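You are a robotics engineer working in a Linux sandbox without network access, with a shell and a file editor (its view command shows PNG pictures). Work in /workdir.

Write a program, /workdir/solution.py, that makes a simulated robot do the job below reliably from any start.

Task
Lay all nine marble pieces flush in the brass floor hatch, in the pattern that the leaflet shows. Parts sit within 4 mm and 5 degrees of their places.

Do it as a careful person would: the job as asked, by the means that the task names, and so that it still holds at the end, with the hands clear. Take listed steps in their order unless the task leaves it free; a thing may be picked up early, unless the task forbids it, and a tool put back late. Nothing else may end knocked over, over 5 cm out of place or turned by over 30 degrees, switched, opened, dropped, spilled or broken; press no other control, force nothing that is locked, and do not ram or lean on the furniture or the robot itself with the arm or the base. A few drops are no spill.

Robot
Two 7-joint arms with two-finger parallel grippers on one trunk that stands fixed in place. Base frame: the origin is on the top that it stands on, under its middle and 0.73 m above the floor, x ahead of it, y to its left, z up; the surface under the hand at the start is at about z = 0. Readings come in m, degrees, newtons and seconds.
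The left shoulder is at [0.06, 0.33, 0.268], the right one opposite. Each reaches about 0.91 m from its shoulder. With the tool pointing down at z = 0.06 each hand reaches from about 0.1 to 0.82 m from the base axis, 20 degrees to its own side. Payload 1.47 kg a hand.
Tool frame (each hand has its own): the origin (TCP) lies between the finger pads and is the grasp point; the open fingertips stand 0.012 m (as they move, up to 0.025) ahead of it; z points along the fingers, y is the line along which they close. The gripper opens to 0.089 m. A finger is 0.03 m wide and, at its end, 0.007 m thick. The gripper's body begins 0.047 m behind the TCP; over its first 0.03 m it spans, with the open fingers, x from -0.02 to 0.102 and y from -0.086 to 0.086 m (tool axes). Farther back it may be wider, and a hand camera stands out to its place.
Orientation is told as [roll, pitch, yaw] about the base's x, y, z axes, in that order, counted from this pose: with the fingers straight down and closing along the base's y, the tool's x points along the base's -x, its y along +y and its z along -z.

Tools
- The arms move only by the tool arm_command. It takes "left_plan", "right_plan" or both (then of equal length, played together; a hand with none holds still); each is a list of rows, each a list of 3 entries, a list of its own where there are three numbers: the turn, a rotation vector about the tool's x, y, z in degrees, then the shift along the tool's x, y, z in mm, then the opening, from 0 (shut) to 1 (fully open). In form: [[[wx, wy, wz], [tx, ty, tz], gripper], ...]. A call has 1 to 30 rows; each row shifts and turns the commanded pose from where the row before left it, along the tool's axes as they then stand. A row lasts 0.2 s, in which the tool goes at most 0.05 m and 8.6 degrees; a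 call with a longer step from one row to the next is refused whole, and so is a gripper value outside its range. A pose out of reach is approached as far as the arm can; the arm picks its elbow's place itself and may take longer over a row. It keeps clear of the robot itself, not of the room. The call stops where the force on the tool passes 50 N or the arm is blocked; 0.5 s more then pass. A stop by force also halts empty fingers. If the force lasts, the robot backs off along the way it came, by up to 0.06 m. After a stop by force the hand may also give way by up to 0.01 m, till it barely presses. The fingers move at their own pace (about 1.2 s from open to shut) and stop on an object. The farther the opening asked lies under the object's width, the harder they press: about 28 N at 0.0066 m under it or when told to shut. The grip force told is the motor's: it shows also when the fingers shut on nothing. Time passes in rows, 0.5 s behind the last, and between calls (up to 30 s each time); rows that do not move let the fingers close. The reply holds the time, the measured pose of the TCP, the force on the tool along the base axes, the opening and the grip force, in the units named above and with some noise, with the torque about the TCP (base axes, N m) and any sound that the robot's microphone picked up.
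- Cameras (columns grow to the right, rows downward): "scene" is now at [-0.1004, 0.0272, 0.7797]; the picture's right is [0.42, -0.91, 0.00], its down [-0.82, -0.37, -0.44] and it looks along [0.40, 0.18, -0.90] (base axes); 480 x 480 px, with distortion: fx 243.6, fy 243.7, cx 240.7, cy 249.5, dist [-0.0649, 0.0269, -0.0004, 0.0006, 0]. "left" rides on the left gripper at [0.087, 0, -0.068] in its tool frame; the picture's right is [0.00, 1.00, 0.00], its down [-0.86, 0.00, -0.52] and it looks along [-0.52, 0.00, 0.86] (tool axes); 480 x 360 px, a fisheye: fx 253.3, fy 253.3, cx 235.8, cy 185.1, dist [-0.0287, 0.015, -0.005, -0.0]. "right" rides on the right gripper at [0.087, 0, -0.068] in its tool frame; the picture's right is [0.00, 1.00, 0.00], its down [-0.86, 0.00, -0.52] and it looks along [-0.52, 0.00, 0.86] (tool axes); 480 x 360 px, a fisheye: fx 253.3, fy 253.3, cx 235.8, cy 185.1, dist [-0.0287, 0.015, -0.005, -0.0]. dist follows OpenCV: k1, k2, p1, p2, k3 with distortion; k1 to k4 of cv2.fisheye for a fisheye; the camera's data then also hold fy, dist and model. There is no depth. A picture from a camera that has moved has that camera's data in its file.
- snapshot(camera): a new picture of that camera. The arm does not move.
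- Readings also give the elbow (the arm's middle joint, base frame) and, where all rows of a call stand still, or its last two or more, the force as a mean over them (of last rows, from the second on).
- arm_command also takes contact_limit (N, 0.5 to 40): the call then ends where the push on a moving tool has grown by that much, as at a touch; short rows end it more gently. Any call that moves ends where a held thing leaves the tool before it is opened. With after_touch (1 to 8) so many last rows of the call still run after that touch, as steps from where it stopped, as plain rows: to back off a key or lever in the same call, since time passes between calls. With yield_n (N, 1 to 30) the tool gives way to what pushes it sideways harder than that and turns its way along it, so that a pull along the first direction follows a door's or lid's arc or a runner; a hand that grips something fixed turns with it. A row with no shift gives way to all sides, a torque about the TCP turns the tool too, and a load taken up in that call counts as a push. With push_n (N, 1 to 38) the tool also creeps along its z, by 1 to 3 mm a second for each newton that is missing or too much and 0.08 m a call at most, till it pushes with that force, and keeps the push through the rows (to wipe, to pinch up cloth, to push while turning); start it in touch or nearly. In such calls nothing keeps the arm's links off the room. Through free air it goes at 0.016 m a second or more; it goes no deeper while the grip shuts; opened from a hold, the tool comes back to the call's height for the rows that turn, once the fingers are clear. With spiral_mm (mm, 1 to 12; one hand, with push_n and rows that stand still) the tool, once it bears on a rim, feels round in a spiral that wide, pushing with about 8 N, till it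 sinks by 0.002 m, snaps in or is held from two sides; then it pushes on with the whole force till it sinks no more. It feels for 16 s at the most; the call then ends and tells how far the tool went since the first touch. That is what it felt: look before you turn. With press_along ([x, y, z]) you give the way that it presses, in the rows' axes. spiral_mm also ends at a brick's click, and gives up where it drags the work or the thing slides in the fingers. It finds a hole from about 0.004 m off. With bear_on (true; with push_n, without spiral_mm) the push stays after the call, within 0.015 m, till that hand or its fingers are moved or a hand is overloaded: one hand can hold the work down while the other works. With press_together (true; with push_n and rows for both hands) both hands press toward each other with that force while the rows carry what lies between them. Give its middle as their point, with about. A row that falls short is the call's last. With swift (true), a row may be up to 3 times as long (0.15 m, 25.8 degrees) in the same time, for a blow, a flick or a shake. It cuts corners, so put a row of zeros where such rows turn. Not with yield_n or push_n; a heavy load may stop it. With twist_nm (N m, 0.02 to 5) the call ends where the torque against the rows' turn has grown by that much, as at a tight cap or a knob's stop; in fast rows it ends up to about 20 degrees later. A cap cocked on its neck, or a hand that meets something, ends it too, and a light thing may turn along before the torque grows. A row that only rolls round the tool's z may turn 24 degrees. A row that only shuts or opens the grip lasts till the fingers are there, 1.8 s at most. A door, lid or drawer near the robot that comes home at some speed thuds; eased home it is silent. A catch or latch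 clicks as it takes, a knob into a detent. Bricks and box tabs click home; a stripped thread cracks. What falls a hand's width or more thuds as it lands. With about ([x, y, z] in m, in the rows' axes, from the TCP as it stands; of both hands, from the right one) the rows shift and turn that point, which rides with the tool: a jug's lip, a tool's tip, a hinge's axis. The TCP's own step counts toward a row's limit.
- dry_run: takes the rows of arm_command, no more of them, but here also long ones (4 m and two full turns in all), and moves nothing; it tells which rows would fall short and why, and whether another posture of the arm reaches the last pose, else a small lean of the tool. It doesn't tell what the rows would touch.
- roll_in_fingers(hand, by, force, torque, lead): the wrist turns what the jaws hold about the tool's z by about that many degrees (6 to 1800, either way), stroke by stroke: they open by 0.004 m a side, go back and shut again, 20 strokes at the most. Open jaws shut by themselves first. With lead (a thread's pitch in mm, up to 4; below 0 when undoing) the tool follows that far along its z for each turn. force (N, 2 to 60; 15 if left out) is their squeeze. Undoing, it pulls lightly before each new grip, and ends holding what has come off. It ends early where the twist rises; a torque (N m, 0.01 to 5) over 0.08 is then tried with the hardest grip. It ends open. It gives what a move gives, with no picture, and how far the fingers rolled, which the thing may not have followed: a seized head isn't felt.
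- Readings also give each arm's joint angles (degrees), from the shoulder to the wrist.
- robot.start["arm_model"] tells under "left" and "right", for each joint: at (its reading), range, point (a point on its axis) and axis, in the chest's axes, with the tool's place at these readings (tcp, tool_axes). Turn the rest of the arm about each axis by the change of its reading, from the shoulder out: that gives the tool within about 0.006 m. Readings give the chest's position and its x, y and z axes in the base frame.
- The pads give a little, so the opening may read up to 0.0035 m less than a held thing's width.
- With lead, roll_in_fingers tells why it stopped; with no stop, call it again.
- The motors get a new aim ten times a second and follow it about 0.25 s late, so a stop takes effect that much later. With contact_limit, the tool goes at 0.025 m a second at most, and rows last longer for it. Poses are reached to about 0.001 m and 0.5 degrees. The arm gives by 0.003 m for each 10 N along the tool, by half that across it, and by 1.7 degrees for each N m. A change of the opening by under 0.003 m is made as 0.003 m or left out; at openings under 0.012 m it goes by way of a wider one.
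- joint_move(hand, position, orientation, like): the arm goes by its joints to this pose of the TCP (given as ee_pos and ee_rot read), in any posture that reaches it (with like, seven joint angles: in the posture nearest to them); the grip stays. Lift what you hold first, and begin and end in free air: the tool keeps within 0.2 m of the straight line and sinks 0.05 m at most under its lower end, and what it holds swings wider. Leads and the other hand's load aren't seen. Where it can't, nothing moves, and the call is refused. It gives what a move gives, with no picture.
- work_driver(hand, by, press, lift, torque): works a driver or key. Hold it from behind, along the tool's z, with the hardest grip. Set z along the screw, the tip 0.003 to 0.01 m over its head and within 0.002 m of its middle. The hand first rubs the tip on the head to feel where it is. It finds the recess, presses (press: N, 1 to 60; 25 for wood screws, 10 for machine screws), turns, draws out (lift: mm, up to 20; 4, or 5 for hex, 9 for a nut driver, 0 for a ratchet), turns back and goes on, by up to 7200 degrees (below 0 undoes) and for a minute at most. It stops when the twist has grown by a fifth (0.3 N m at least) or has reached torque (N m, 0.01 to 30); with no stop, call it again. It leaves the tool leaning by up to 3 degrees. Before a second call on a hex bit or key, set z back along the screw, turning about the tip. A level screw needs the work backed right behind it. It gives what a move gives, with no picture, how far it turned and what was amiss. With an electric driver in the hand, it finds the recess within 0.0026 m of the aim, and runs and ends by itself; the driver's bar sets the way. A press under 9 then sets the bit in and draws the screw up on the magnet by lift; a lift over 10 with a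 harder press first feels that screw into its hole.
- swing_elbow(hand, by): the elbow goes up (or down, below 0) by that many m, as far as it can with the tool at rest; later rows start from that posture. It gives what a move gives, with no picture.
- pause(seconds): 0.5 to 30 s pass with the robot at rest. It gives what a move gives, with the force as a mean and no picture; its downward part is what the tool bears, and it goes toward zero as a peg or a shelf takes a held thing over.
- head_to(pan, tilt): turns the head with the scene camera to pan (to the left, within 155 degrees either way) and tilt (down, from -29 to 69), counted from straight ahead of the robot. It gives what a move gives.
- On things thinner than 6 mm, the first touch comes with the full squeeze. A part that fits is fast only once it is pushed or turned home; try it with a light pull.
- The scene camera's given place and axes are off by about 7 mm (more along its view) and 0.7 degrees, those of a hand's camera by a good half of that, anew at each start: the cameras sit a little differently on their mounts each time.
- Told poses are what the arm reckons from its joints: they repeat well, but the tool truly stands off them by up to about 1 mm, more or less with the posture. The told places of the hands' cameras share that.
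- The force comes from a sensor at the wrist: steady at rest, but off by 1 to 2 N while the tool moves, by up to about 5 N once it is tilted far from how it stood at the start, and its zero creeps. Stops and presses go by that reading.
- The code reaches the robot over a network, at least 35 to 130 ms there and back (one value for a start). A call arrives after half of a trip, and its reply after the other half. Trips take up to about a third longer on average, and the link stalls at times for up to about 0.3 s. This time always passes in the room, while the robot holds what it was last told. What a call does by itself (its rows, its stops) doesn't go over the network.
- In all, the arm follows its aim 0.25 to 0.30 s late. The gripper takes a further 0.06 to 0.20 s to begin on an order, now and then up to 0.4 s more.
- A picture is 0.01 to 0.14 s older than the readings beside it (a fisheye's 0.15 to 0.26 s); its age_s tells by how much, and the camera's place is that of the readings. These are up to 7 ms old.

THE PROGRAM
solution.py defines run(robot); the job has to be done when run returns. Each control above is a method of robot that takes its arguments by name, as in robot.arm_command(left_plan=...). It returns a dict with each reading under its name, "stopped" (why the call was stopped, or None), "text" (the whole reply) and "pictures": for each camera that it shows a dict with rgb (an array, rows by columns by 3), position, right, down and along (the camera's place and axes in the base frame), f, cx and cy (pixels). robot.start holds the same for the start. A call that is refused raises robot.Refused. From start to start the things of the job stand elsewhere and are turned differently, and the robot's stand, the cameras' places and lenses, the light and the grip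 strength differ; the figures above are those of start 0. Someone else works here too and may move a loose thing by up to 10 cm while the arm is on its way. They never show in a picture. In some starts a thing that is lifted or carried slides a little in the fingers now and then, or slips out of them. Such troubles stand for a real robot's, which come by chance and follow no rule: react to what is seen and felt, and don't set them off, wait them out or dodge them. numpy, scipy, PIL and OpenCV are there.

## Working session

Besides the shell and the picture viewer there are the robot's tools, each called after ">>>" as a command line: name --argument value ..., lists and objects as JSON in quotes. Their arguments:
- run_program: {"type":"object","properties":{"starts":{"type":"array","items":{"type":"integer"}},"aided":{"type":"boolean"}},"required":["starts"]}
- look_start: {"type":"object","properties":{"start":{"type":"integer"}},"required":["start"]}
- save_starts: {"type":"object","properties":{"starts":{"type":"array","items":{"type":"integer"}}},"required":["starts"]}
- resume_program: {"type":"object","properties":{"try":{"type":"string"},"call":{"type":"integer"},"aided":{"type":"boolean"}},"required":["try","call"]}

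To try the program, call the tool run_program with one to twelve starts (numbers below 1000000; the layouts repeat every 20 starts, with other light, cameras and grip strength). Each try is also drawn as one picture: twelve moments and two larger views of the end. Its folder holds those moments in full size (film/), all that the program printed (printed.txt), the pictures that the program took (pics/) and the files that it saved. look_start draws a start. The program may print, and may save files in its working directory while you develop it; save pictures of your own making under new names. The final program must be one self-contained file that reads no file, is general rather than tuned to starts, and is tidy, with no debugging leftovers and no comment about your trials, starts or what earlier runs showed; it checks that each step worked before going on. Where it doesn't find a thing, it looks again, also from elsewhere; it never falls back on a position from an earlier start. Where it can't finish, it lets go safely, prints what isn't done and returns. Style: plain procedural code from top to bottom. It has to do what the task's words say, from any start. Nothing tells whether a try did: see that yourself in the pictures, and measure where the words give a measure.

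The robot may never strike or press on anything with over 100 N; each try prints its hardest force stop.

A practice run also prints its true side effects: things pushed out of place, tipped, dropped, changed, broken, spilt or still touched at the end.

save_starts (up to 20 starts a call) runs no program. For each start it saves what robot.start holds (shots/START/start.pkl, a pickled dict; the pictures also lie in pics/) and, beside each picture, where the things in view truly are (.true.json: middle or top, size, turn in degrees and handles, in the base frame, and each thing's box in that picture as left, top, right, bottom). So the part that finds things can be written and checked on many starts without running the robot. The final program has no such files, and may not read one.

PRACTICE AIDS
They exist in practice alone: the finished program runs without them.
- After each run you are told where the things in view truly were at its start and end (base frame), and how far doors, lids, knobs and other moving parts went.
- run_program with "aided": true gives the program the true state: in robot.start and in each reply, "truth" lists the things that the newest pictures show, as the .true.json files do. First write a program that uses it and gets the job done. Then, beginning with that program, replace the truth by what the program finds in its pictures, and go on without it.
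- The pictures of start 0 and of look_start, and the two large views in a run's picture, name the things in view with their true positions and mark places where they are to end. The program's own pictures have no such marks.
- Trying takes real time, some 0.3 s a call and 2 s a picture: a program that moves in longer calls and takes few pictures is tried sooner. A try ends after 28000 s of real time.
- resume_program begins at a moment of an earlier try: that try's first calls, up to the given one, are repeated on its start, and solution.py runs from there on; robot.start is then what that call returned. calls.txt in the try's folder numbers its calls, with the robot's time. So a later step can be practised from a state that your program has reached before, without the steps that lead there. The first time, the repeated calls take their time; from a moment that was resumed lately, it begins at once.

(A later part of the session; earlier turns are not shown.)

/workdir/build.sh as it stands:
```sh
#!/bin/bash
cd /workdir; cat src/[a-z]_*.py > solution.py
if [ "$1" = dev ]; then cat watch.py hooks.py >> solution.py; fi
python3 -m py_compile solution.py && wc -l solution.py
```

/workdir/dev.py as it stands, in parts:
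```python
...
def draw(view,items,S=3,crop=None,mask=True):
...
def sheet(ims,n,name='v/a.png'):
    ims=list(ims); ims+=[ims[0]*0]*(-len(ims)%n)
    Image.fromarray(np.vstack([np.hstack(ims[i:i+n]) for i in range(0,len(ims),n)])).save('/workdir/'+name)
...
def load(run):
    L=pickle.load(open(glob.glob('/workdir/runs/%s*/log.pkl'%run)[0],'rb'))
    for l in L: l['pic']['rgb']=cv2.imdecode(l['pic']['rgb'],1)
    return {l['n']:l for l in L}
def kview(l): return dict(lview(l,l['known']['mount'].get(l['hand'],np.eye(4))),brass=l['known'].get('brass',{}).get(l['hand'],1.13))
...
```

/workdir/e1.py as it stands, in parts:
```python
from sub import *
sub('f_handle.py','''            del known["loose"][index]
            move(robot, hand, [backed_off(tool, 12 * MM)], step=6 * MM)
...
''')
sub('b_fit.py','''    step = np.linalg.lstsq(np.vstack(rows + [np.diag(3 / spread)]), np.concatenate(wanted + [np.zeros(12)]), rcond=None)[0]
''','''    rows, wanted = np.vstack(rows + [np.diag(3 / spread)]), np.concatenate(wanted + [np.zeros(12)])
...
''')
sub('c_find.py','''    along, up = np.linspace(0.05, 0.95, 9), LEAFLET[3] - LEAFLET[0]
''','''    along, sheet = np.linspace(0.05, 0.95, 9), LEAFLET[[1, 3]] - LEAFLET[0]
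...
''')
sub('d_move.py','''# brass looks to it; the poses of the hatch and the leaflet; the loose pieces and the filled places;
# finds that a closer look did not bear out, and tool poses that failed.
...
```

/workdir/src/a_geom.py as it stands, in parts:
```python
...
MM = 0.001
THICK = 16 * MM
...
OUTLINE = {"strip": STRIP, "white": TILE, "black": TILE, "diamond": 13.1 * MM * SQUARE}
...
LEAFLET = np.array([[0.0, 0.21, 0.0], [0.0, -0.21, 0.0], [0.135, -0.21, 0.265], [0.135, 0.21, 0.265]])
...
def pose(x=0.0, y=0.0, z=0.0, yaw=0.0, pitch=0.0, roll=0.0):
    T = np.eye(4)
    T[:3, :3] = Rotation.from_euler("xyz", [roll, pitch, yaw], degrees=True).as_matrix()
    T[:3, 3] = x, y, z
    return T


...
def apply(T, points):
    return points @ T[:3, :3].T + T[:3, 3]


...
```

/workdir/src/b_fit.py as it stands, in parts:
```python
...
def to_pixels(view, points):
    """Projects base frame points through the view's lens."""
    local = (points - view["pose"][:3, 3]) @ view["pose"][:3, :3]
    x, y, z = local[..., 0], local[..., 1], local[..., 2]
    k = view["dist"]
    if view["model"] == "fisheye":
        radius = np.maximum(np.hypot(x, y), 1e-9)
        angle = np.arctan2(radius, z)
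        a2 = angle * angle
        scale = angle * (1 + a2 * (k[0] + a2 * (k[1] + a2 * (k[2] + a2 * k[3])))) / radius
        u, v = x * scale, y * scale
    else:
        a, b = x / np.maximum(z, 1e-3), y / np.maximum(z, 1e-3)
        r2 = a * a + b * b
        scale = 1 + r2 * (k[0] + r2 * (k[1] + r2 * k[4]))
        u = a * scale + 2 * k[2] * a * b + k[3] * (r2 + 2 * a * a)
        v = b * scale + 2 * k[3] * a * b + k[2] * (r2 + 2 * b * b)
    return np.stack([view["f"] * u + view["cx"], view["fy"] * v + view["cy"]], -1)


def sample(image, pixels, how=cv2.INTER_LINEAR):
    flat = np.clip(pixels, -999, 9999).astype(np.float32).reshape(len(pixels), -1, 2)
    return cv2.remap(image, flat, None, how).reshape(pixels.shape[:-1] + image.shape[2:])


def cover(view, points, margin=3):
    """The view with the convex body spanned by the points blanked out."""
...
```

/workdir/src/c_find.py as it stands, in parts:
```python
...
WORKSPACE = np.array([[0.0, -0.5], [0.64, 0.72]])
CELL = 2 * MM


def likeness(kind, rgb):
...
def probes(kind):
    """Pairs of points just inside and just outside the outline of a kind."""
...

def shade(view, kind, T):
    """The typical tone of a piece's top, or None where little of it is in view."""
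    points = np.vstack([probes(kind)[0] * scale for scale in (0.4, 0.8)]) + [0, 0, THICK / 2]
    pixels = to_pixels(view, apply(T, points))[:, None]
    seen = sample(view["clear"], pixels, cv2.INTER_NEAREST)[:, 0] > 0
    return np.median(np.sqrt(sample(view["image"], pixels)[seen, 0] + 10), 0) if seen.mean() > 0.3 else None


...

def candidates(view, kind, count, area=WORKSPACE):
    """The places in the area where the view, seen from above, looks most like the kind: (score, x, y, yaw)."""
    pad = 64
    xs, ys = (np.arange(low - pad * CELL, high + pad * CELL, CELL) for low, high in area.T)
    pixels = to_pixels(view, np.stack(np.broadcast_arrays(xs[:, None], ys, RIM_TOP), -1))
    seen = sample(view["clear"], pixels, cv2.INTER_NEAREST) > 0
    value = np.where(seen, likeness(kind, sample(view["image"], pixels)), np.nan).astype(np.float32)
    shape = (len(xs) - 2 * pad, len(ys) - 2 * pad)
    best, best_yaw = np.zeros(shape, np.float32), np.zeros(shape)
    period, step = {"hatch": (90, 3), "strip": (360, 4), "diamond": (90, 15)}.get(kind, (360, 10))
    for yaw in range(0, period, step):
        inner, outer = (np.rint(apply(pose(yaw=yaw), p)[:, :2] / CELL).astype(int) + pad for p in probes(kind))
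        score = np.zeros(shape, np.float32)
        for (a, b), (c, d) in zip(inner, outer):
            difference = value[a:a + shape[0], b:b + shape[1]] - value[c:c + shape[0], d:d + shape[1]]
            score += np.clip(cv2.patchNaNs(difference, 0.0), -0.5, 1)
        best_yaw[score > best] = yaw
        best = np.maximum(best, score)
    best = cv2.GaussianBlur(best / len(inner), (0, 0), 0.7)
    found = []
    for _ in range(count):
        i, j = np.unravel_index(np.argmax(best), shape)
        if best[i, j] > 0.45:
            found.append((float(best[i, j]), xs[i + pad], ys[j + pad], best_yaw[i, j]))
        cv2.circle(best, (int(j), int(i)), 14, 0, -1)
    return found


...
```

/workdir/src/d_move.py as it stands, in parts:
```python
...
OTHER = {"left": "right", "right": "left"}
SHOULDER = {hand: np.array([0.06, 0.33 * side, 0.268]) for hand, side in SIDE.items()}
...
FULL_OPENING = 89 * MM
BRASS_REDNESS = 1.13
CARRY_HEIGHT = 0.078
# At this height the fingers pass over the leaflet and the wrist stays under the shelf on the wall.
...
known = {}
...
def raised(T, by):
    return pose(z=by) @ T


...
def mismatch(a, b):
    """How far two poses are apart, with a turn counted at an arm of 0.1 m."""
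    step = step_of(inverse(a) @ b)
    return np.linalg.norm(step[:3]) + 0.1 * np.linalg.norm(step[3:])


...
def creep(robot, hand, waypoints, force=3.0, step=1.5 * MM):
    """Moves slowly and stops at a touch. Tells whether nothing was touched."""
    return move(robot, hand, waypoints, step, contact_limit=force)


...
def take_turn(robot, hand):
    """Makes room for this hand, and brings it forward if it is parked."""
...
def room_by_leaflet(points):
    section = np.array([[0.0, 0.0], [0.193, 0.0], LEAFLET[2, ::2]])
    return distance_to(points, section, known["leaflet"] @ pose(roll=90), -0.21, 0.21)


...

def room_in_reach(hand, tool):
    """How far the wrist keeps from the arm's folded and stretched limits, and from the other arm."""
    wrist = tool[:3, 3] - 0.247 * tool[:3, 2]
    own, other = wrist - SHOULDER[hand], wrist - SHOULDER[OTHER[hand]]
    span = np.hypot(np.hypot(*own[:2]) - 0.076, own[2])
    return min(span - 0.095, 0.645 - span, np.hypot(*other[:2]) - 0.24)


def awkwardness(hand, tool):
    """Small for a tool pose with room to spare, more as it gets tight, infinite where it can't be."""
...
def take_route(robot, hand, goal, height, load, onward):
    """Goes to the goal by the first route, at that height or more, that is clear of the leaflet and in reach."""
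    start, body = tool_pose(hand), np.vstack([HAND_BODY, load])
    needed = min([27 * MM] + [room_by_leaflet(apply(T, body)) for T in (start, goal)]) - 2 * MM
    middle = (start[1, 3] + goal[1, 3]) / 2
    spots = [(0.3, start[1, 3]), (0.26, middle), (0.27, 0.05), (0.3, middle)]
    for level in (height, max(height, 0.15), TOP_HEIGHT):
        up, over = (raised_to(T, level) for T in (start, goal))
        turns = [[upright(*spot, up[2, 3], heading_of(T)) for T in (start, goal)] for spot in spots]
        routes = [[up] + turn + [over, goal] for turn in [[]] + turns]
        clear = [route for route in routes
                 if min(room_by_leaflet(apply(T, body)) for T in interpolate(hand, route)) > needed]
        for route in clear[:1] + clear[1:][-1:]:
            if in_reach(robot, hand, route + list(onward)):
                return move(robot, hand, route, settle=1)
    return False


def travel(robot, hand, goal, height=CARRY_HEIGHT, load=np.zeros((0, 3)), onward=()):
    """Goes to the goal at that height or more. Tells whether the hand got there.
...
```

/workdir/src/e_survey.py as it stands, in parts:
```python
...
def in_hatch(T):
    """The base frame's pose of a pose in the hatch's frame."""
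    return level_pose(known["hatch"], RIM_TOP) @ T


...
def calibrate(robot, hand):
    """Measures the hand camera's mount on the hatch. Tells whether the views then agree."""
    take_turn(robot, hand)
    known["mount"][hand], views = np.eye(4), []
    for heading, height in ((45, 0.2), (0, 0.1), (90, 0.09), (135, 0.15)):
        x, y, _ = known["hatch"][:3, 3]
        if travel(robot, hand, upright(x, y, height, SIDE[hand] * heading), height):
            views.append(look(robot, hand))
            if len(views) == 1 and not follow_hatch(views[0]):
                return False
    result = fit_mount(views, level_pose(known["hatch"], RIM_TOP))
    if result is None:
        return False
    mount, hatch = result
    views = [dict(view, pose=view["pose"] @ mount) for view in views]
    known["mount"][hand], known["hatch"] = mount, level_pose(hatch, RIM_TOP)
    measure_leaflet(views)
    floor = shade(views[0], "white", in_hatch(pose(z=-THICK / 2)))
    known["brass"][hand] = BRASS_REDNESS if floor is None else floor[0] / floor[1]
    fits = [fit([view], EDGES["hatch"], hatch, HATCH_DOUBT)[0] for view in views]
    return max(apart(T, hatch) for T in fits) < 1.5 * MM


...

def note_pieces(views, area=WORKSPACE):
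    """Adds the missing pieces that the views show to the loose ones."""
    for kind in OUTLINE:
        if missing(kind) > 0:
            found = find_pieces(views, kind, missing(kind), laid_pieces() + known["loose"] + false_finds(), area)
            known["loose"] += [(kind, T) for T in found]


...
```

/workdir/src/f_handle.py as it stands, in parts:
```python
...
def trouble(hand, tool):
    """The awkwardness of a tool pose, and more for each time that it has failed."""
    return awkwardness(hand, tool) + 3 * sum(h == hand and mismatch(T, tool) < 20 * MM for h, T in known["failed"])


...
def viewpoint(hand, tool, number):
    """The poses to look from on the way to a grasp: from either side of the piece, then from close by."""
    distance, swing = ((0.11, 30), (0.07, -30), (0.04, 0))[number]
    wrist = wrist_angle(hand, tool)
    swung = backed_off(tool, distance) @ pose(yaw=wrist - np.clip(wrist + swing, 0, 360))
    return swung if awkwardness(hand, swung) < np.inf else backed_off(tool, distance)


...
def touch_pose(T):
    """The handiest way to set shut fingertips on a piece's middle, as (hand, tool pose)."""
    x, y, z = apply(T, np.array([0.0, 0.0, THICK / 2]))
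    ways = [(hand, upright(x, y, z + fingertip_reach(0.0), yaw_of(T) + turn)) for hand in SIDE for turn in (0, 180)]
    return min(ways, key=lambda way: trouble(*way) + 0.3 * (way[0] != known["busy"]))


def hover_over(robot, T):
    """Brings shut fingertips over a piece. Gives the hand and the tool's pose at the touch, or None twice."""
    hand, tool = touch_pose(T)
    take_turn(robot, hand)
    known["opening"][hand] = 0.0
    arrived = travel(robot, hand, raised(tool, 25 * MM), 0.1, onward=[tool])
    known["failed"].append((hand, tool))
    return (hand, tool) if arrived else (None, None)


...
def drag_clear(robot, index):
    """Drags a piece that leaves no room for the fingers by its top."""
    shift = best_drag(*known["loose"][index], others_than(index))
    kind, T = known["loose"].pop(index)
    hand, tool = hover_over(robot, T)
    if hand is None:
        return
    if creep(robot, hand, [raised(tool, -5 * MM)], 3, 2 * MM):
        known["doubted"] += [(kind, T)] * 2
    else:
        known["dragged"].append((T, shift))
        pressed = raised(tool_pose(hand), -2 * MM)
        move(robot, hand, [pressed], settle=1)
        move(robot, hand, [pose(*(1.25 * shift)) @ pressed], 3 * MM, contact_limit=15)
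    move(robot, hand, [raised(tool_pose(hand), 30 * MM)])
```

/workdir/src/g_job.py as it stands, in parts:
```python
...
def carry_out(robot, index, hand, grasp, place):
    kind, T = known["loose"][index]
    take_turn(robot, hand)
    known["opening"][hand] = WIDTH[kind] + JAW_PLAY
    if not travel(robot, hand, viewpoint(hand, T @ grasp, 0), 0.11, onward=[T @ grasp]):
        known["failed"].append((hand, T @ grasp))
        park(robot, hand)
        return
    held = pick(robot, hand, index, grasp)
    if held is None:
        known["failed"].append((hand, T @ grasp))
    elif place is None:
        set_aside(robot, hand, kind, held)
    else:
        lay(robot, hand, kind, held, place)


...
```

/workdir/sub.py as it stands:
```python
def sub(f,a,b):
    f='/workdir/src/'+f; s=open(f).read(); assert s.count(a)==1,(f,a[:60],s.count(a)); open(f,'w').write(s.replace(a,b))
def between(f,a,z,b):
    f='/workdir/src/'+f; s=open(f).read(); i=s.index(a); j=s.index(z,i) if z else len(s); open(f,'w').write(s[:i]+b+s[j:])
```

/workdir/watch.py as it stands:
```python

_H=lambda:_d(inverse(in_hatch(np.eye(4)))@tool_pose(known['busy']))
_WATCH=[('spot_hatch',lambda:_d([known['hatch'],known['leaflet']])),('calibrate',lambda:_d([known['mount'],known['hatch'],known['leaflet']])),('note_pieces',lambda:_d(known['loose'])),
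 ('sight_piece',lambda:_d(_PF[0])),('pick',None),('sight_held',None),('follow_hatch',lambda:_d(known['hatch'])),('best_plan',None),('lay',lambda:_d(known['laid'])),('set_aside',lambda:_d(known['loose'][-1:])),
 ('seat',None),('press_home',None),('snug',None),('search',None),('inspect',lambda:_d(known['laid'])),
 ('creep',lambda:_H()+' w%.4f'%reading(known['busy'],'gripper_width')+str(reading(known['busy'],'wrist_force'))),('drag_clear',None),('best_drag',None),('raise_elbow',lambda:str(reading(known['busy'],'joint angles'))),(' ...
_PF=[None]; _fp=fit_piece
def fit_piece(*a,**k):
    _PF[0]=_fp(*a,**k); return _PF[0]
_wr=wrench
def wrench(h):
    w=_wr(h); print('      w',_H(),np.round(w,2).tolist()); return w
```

View /workdir/v/a.png

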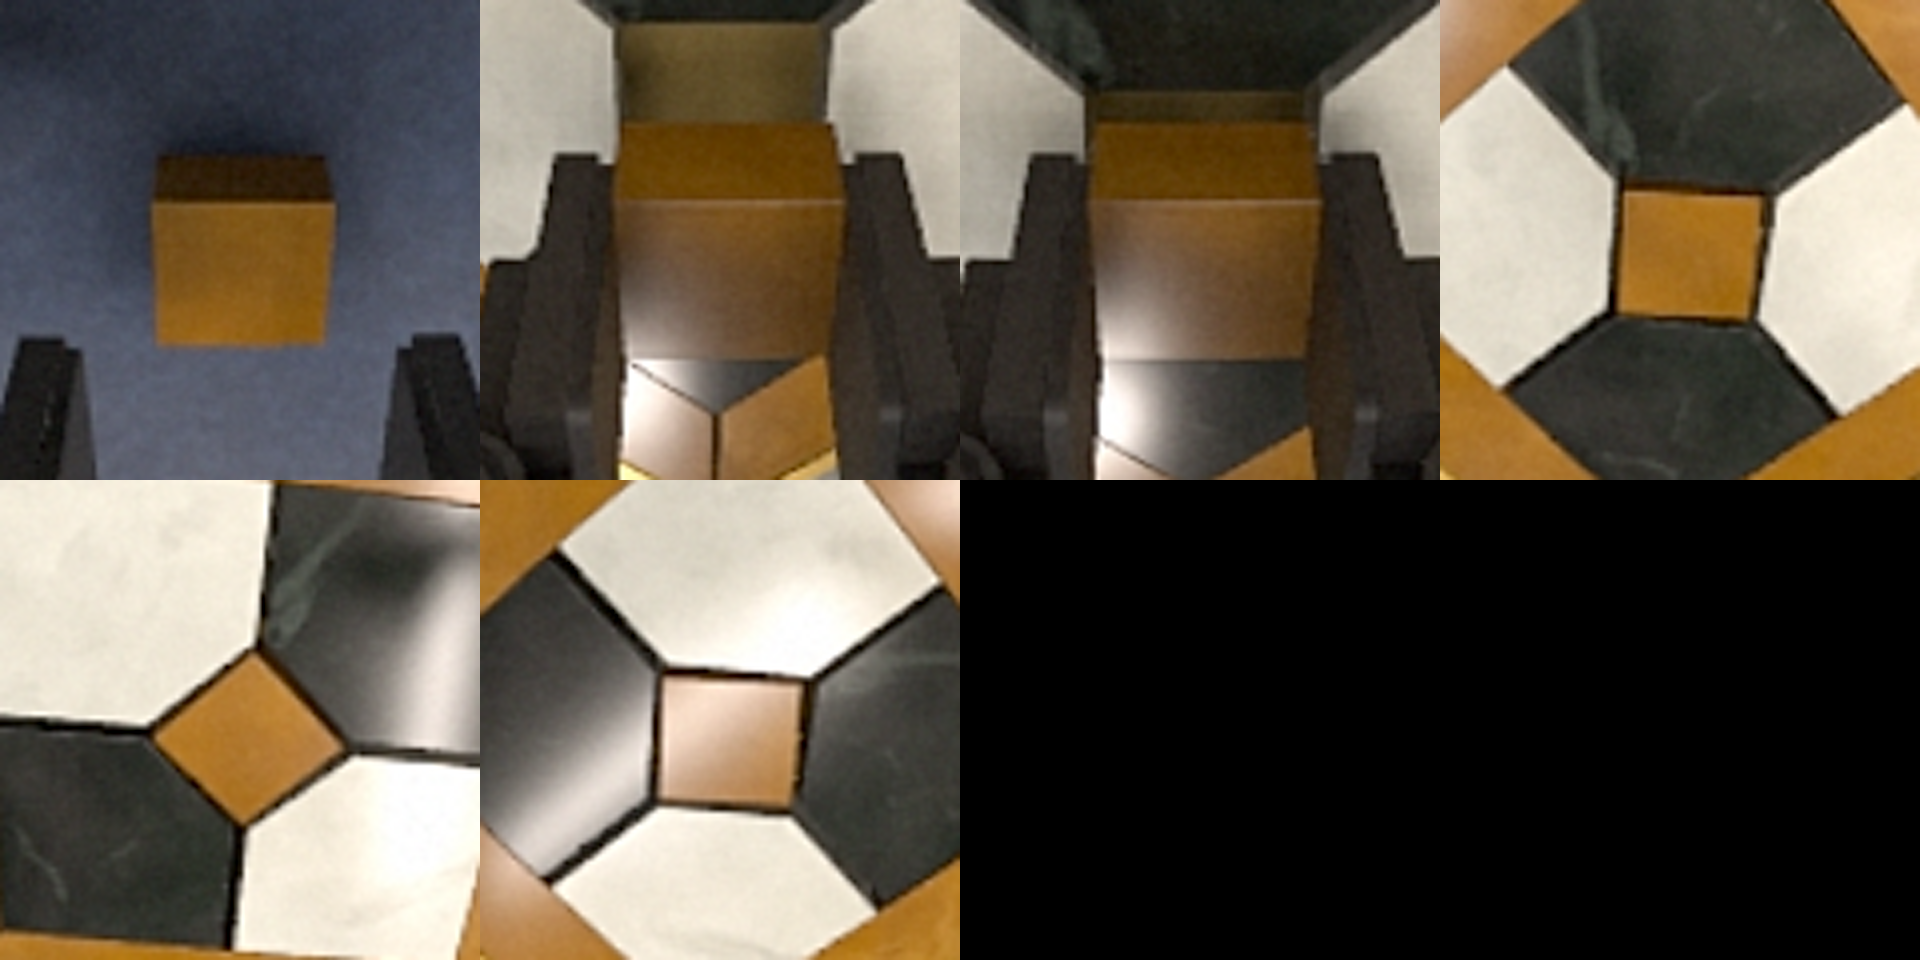

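```bash
cd /workdir; cat > e2.py <<'EOF'
from sub import *
between('c_find.py','def shade(','def candidates(','''def tones_on(view, kind, T):
    """The tones of those points on a piece's top that are in view."""
    points = np.vstack([probes(kind)[0] * scale for scale in (0.4, 0.8)]) + [0, 0, THICK / 2]
    pixels = to_pixels(view, apply(T, points))[:, None]
    seen = sample(view["clear"], pixels, cv2.INTER_NEAREST)[:, 0] > 0
    return np.sqrt(sample(view["image"], pixels)[seen, 0] + 10)


def has_colour(view, kind, T):
    """Whether the view shows the kind's colour at that pose.

    Amber is redder than brass, or pink under glare. The tiles are grey, and glare leaves part of a black one dark.
    """
    tones = tones_on(view, kind, T)
    if len(tones) < 10:
        return False
    red, green, blue = np.median(tones, 0)
    if kind in ("strip", "diamond"):
        pink = red - green * view["brass"] / BRASS_REDNESS > max(0.8, 0.75 * (green - blue))
        return pink or red / green > view["brass"] + 0.045
    darkest = np.percentile(tones.mean(1), 15) / np.sqrt(np.median(view["image"][view["clear"] > 0]) + 10)
    return np.ptp([red, green, blue]) < 2.4 and (darkest > 0.95 if kind == "white" else darkest < 1.03)


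''')
sub('c_find.py','CELL = 2 * MM\n','CELL = 2 * MM\nBRASS_REDNESS = 1.13\n')
sub('d_move.py','BRASS_REDNESS = 1.13\n','')
sub('e_survey.py','''    floor = shade(views[0], "white", in_hatch(pose(z=-THICK / 2)))
    known["brass"][hand] = BRASS_REDNESS if floor is None else floor[0] / floor[1]
''','''    floor = tones_on(views[0], "white", in_hatch(pose(z=-THICK / 2)))
    if len(floor) > 0:
        known["brass"][hand] = np.median(floor[:, 0] / floor[:, 1])
''')
sub('e_survey.py','''def note_pieces(views, area=WORKSPACE):
    """Adds the missing pieces that the views show to the loose ones."""
''','''def without_leaflet(view):
    """The view with the leaflet blanked out band by band, so that its drawings aren't taken for pieces."""
    for y in np.linspace(-0.175, 0.175, 6):
        view = cover(view, apply(known["leaflet"] @ pose(y=y), LEAFLET * [1, 1 / 6, 1]))
    return view


def note_pieces(views, area=WORKSPACE):
    """Adds the missing pieces that the views show to the loose ones."""
    views = [without_leaflet(view) for view in views]
''')
sub('b_fit.py','angle = np.arctan2(radius, z)','angle = np.minimum(np.arctan2(radius, z), np.pi / 2)')
sub('d_move.py','''    needed = min([27 * MM] + [room_by_leaflet(apply(T, body)) for T in (start, goal)]) - 2 * MM
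''','''    at_start, at_goal = (room_by_leaflet(apply(T, body)) for T in (start, goal))
    needed = min(27 * MM, at_start, at_goal) - 2 * MM
    if at_goal < 3 * MM:
        return False
''')
sub('d_move.py','''def room_in_reach(hand, tool):
    """How far the wrist keeps from the arm's folded and stretched limits, and from the other arm."""
    wrist = tool[:3, 3] - 0.247 * tool[:3, 2]
    own, other = wrist - SHOULDER[hand], wrist - SHOULDER[OTHER[hand]]
''','''def wrist_of(tool):
    return tool[:3, 3] - 0.247 * tool[:3, 2]


def room_in_reach(hand, tool):
    """How far the wrist keeps from the arm's folded and stretched limits, and from the other arm."""
    own, other = wrist_of(tool) - SHOULDER[hand], wrist_of(tool) - SHOULDER[OTHER[hand]]
''')
sub('f_handle.py','''    """The awkwardness of a tool pose, and more for each time that it has failed."""
    return awkwardness(hand, tool) + 3 * sum(h == hand and mismatch(T, tool) < 20 * MM for h, T in known["failed"])
''','''    """The awkwardness of a tool pose, and more for each failure with the wrist there or in that very pose."""
    near = [T for h, T in known["failed"] if h == hand and np.linalg.norm(wrist_of(T) - wrist_of(tool)) < 25 * MM]
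    return awkwardness(hand, tool) + sum(2 + 1.5 * (mismatch(T, tool) < 20 * MM) for T in near)
''')
sub('f_handle.py','''    hand, tool = touch_pose(T)
    take_turn(robot, hand)
''','''    hand, tool = touch_pose(T)
    if awkwardness(hand, tool) == np.inf:
        return None, None
    take_turn(robot, hand)
''')
sub('f_handle.py','''    if hand is None:
        return
    if creep(robot, hand, [raised(tool, -5 * MM)], 3, 2 * MM):''','''    if hand is None:
        known["doubted"].append((kind, T))
        return
    if creep(robot, hand, [raised(tool, -5 * MM)], 3, 2 * MM):''')
sub('g_job.py','''    if not travel(robot, hand, viewpoint(hand, T @ grasp, 0), 0.11, onward=[T @ grasp]):
''','''    first, *onward = [viewpoint(hand, T @ grasp, number) for number in range(3)] + [T @ grasp]
    if not travel(robot, hand, first, 0.11, onward=onward):
''')
EOF
python3 e2.py; ./build.sh; python3 lint.py; cat > t21.py <<'EOF'
from dev import *
L=load('018_start20')
ims=[]
for n in (339,353,356,362,368,373,405,408):
    l=L[n]; v=kview(l); known.update(l['known'])
    print(n,[len(tones_on(v,k,pose(0.2425,-0.0125,0.016,3.6))) for k in OUTLINE], has_colour(v,'diamond',pose(0.2425,-0.0125,0.016,3.6)))
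    ims.append(draw(without_leaflet(v),[],1))
sheet(ims,4)
EOF
python3 t21.py
```

```text
1449 solution.py
unused ['run']
long []
339 [58, 42, 42, 24] True
353 [0, 0, 0, 0] False
356 [0, 0, 0, 0] False
362 [0, 0, 0, 0] False
368 [0, 0, 0, 0] False
373 [56, 37, 37, 24] True
405 [51, 42, 42, 24] True
408 [58, 42, 42, 24] True
```

View /workdir/v/a.png

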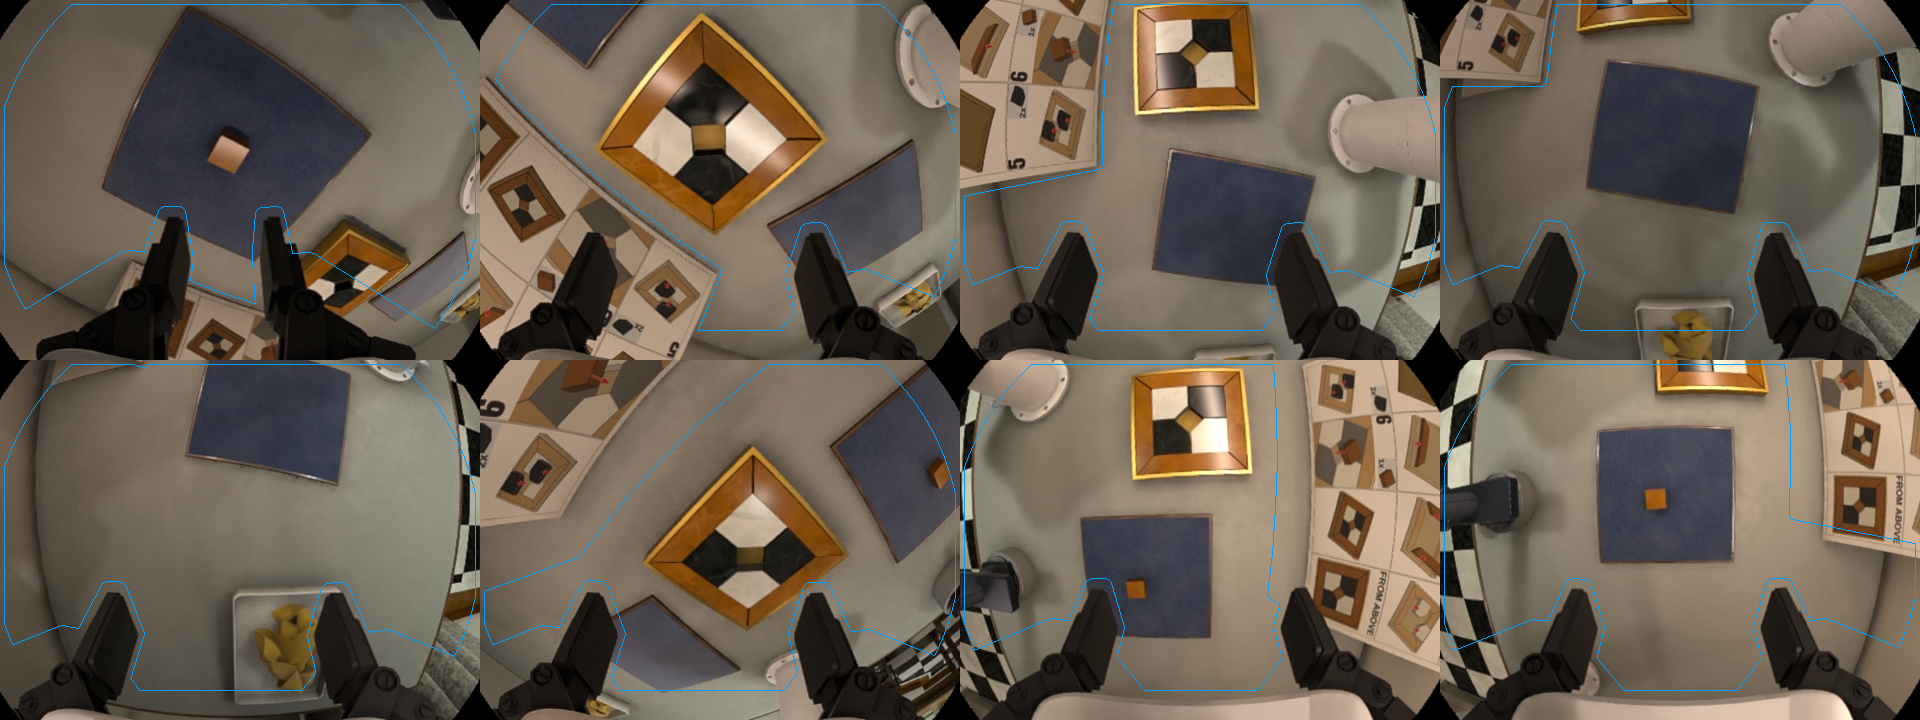

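```bash
cd /workdir; ./build.sh dev
```

```text
1523 solution.py
```

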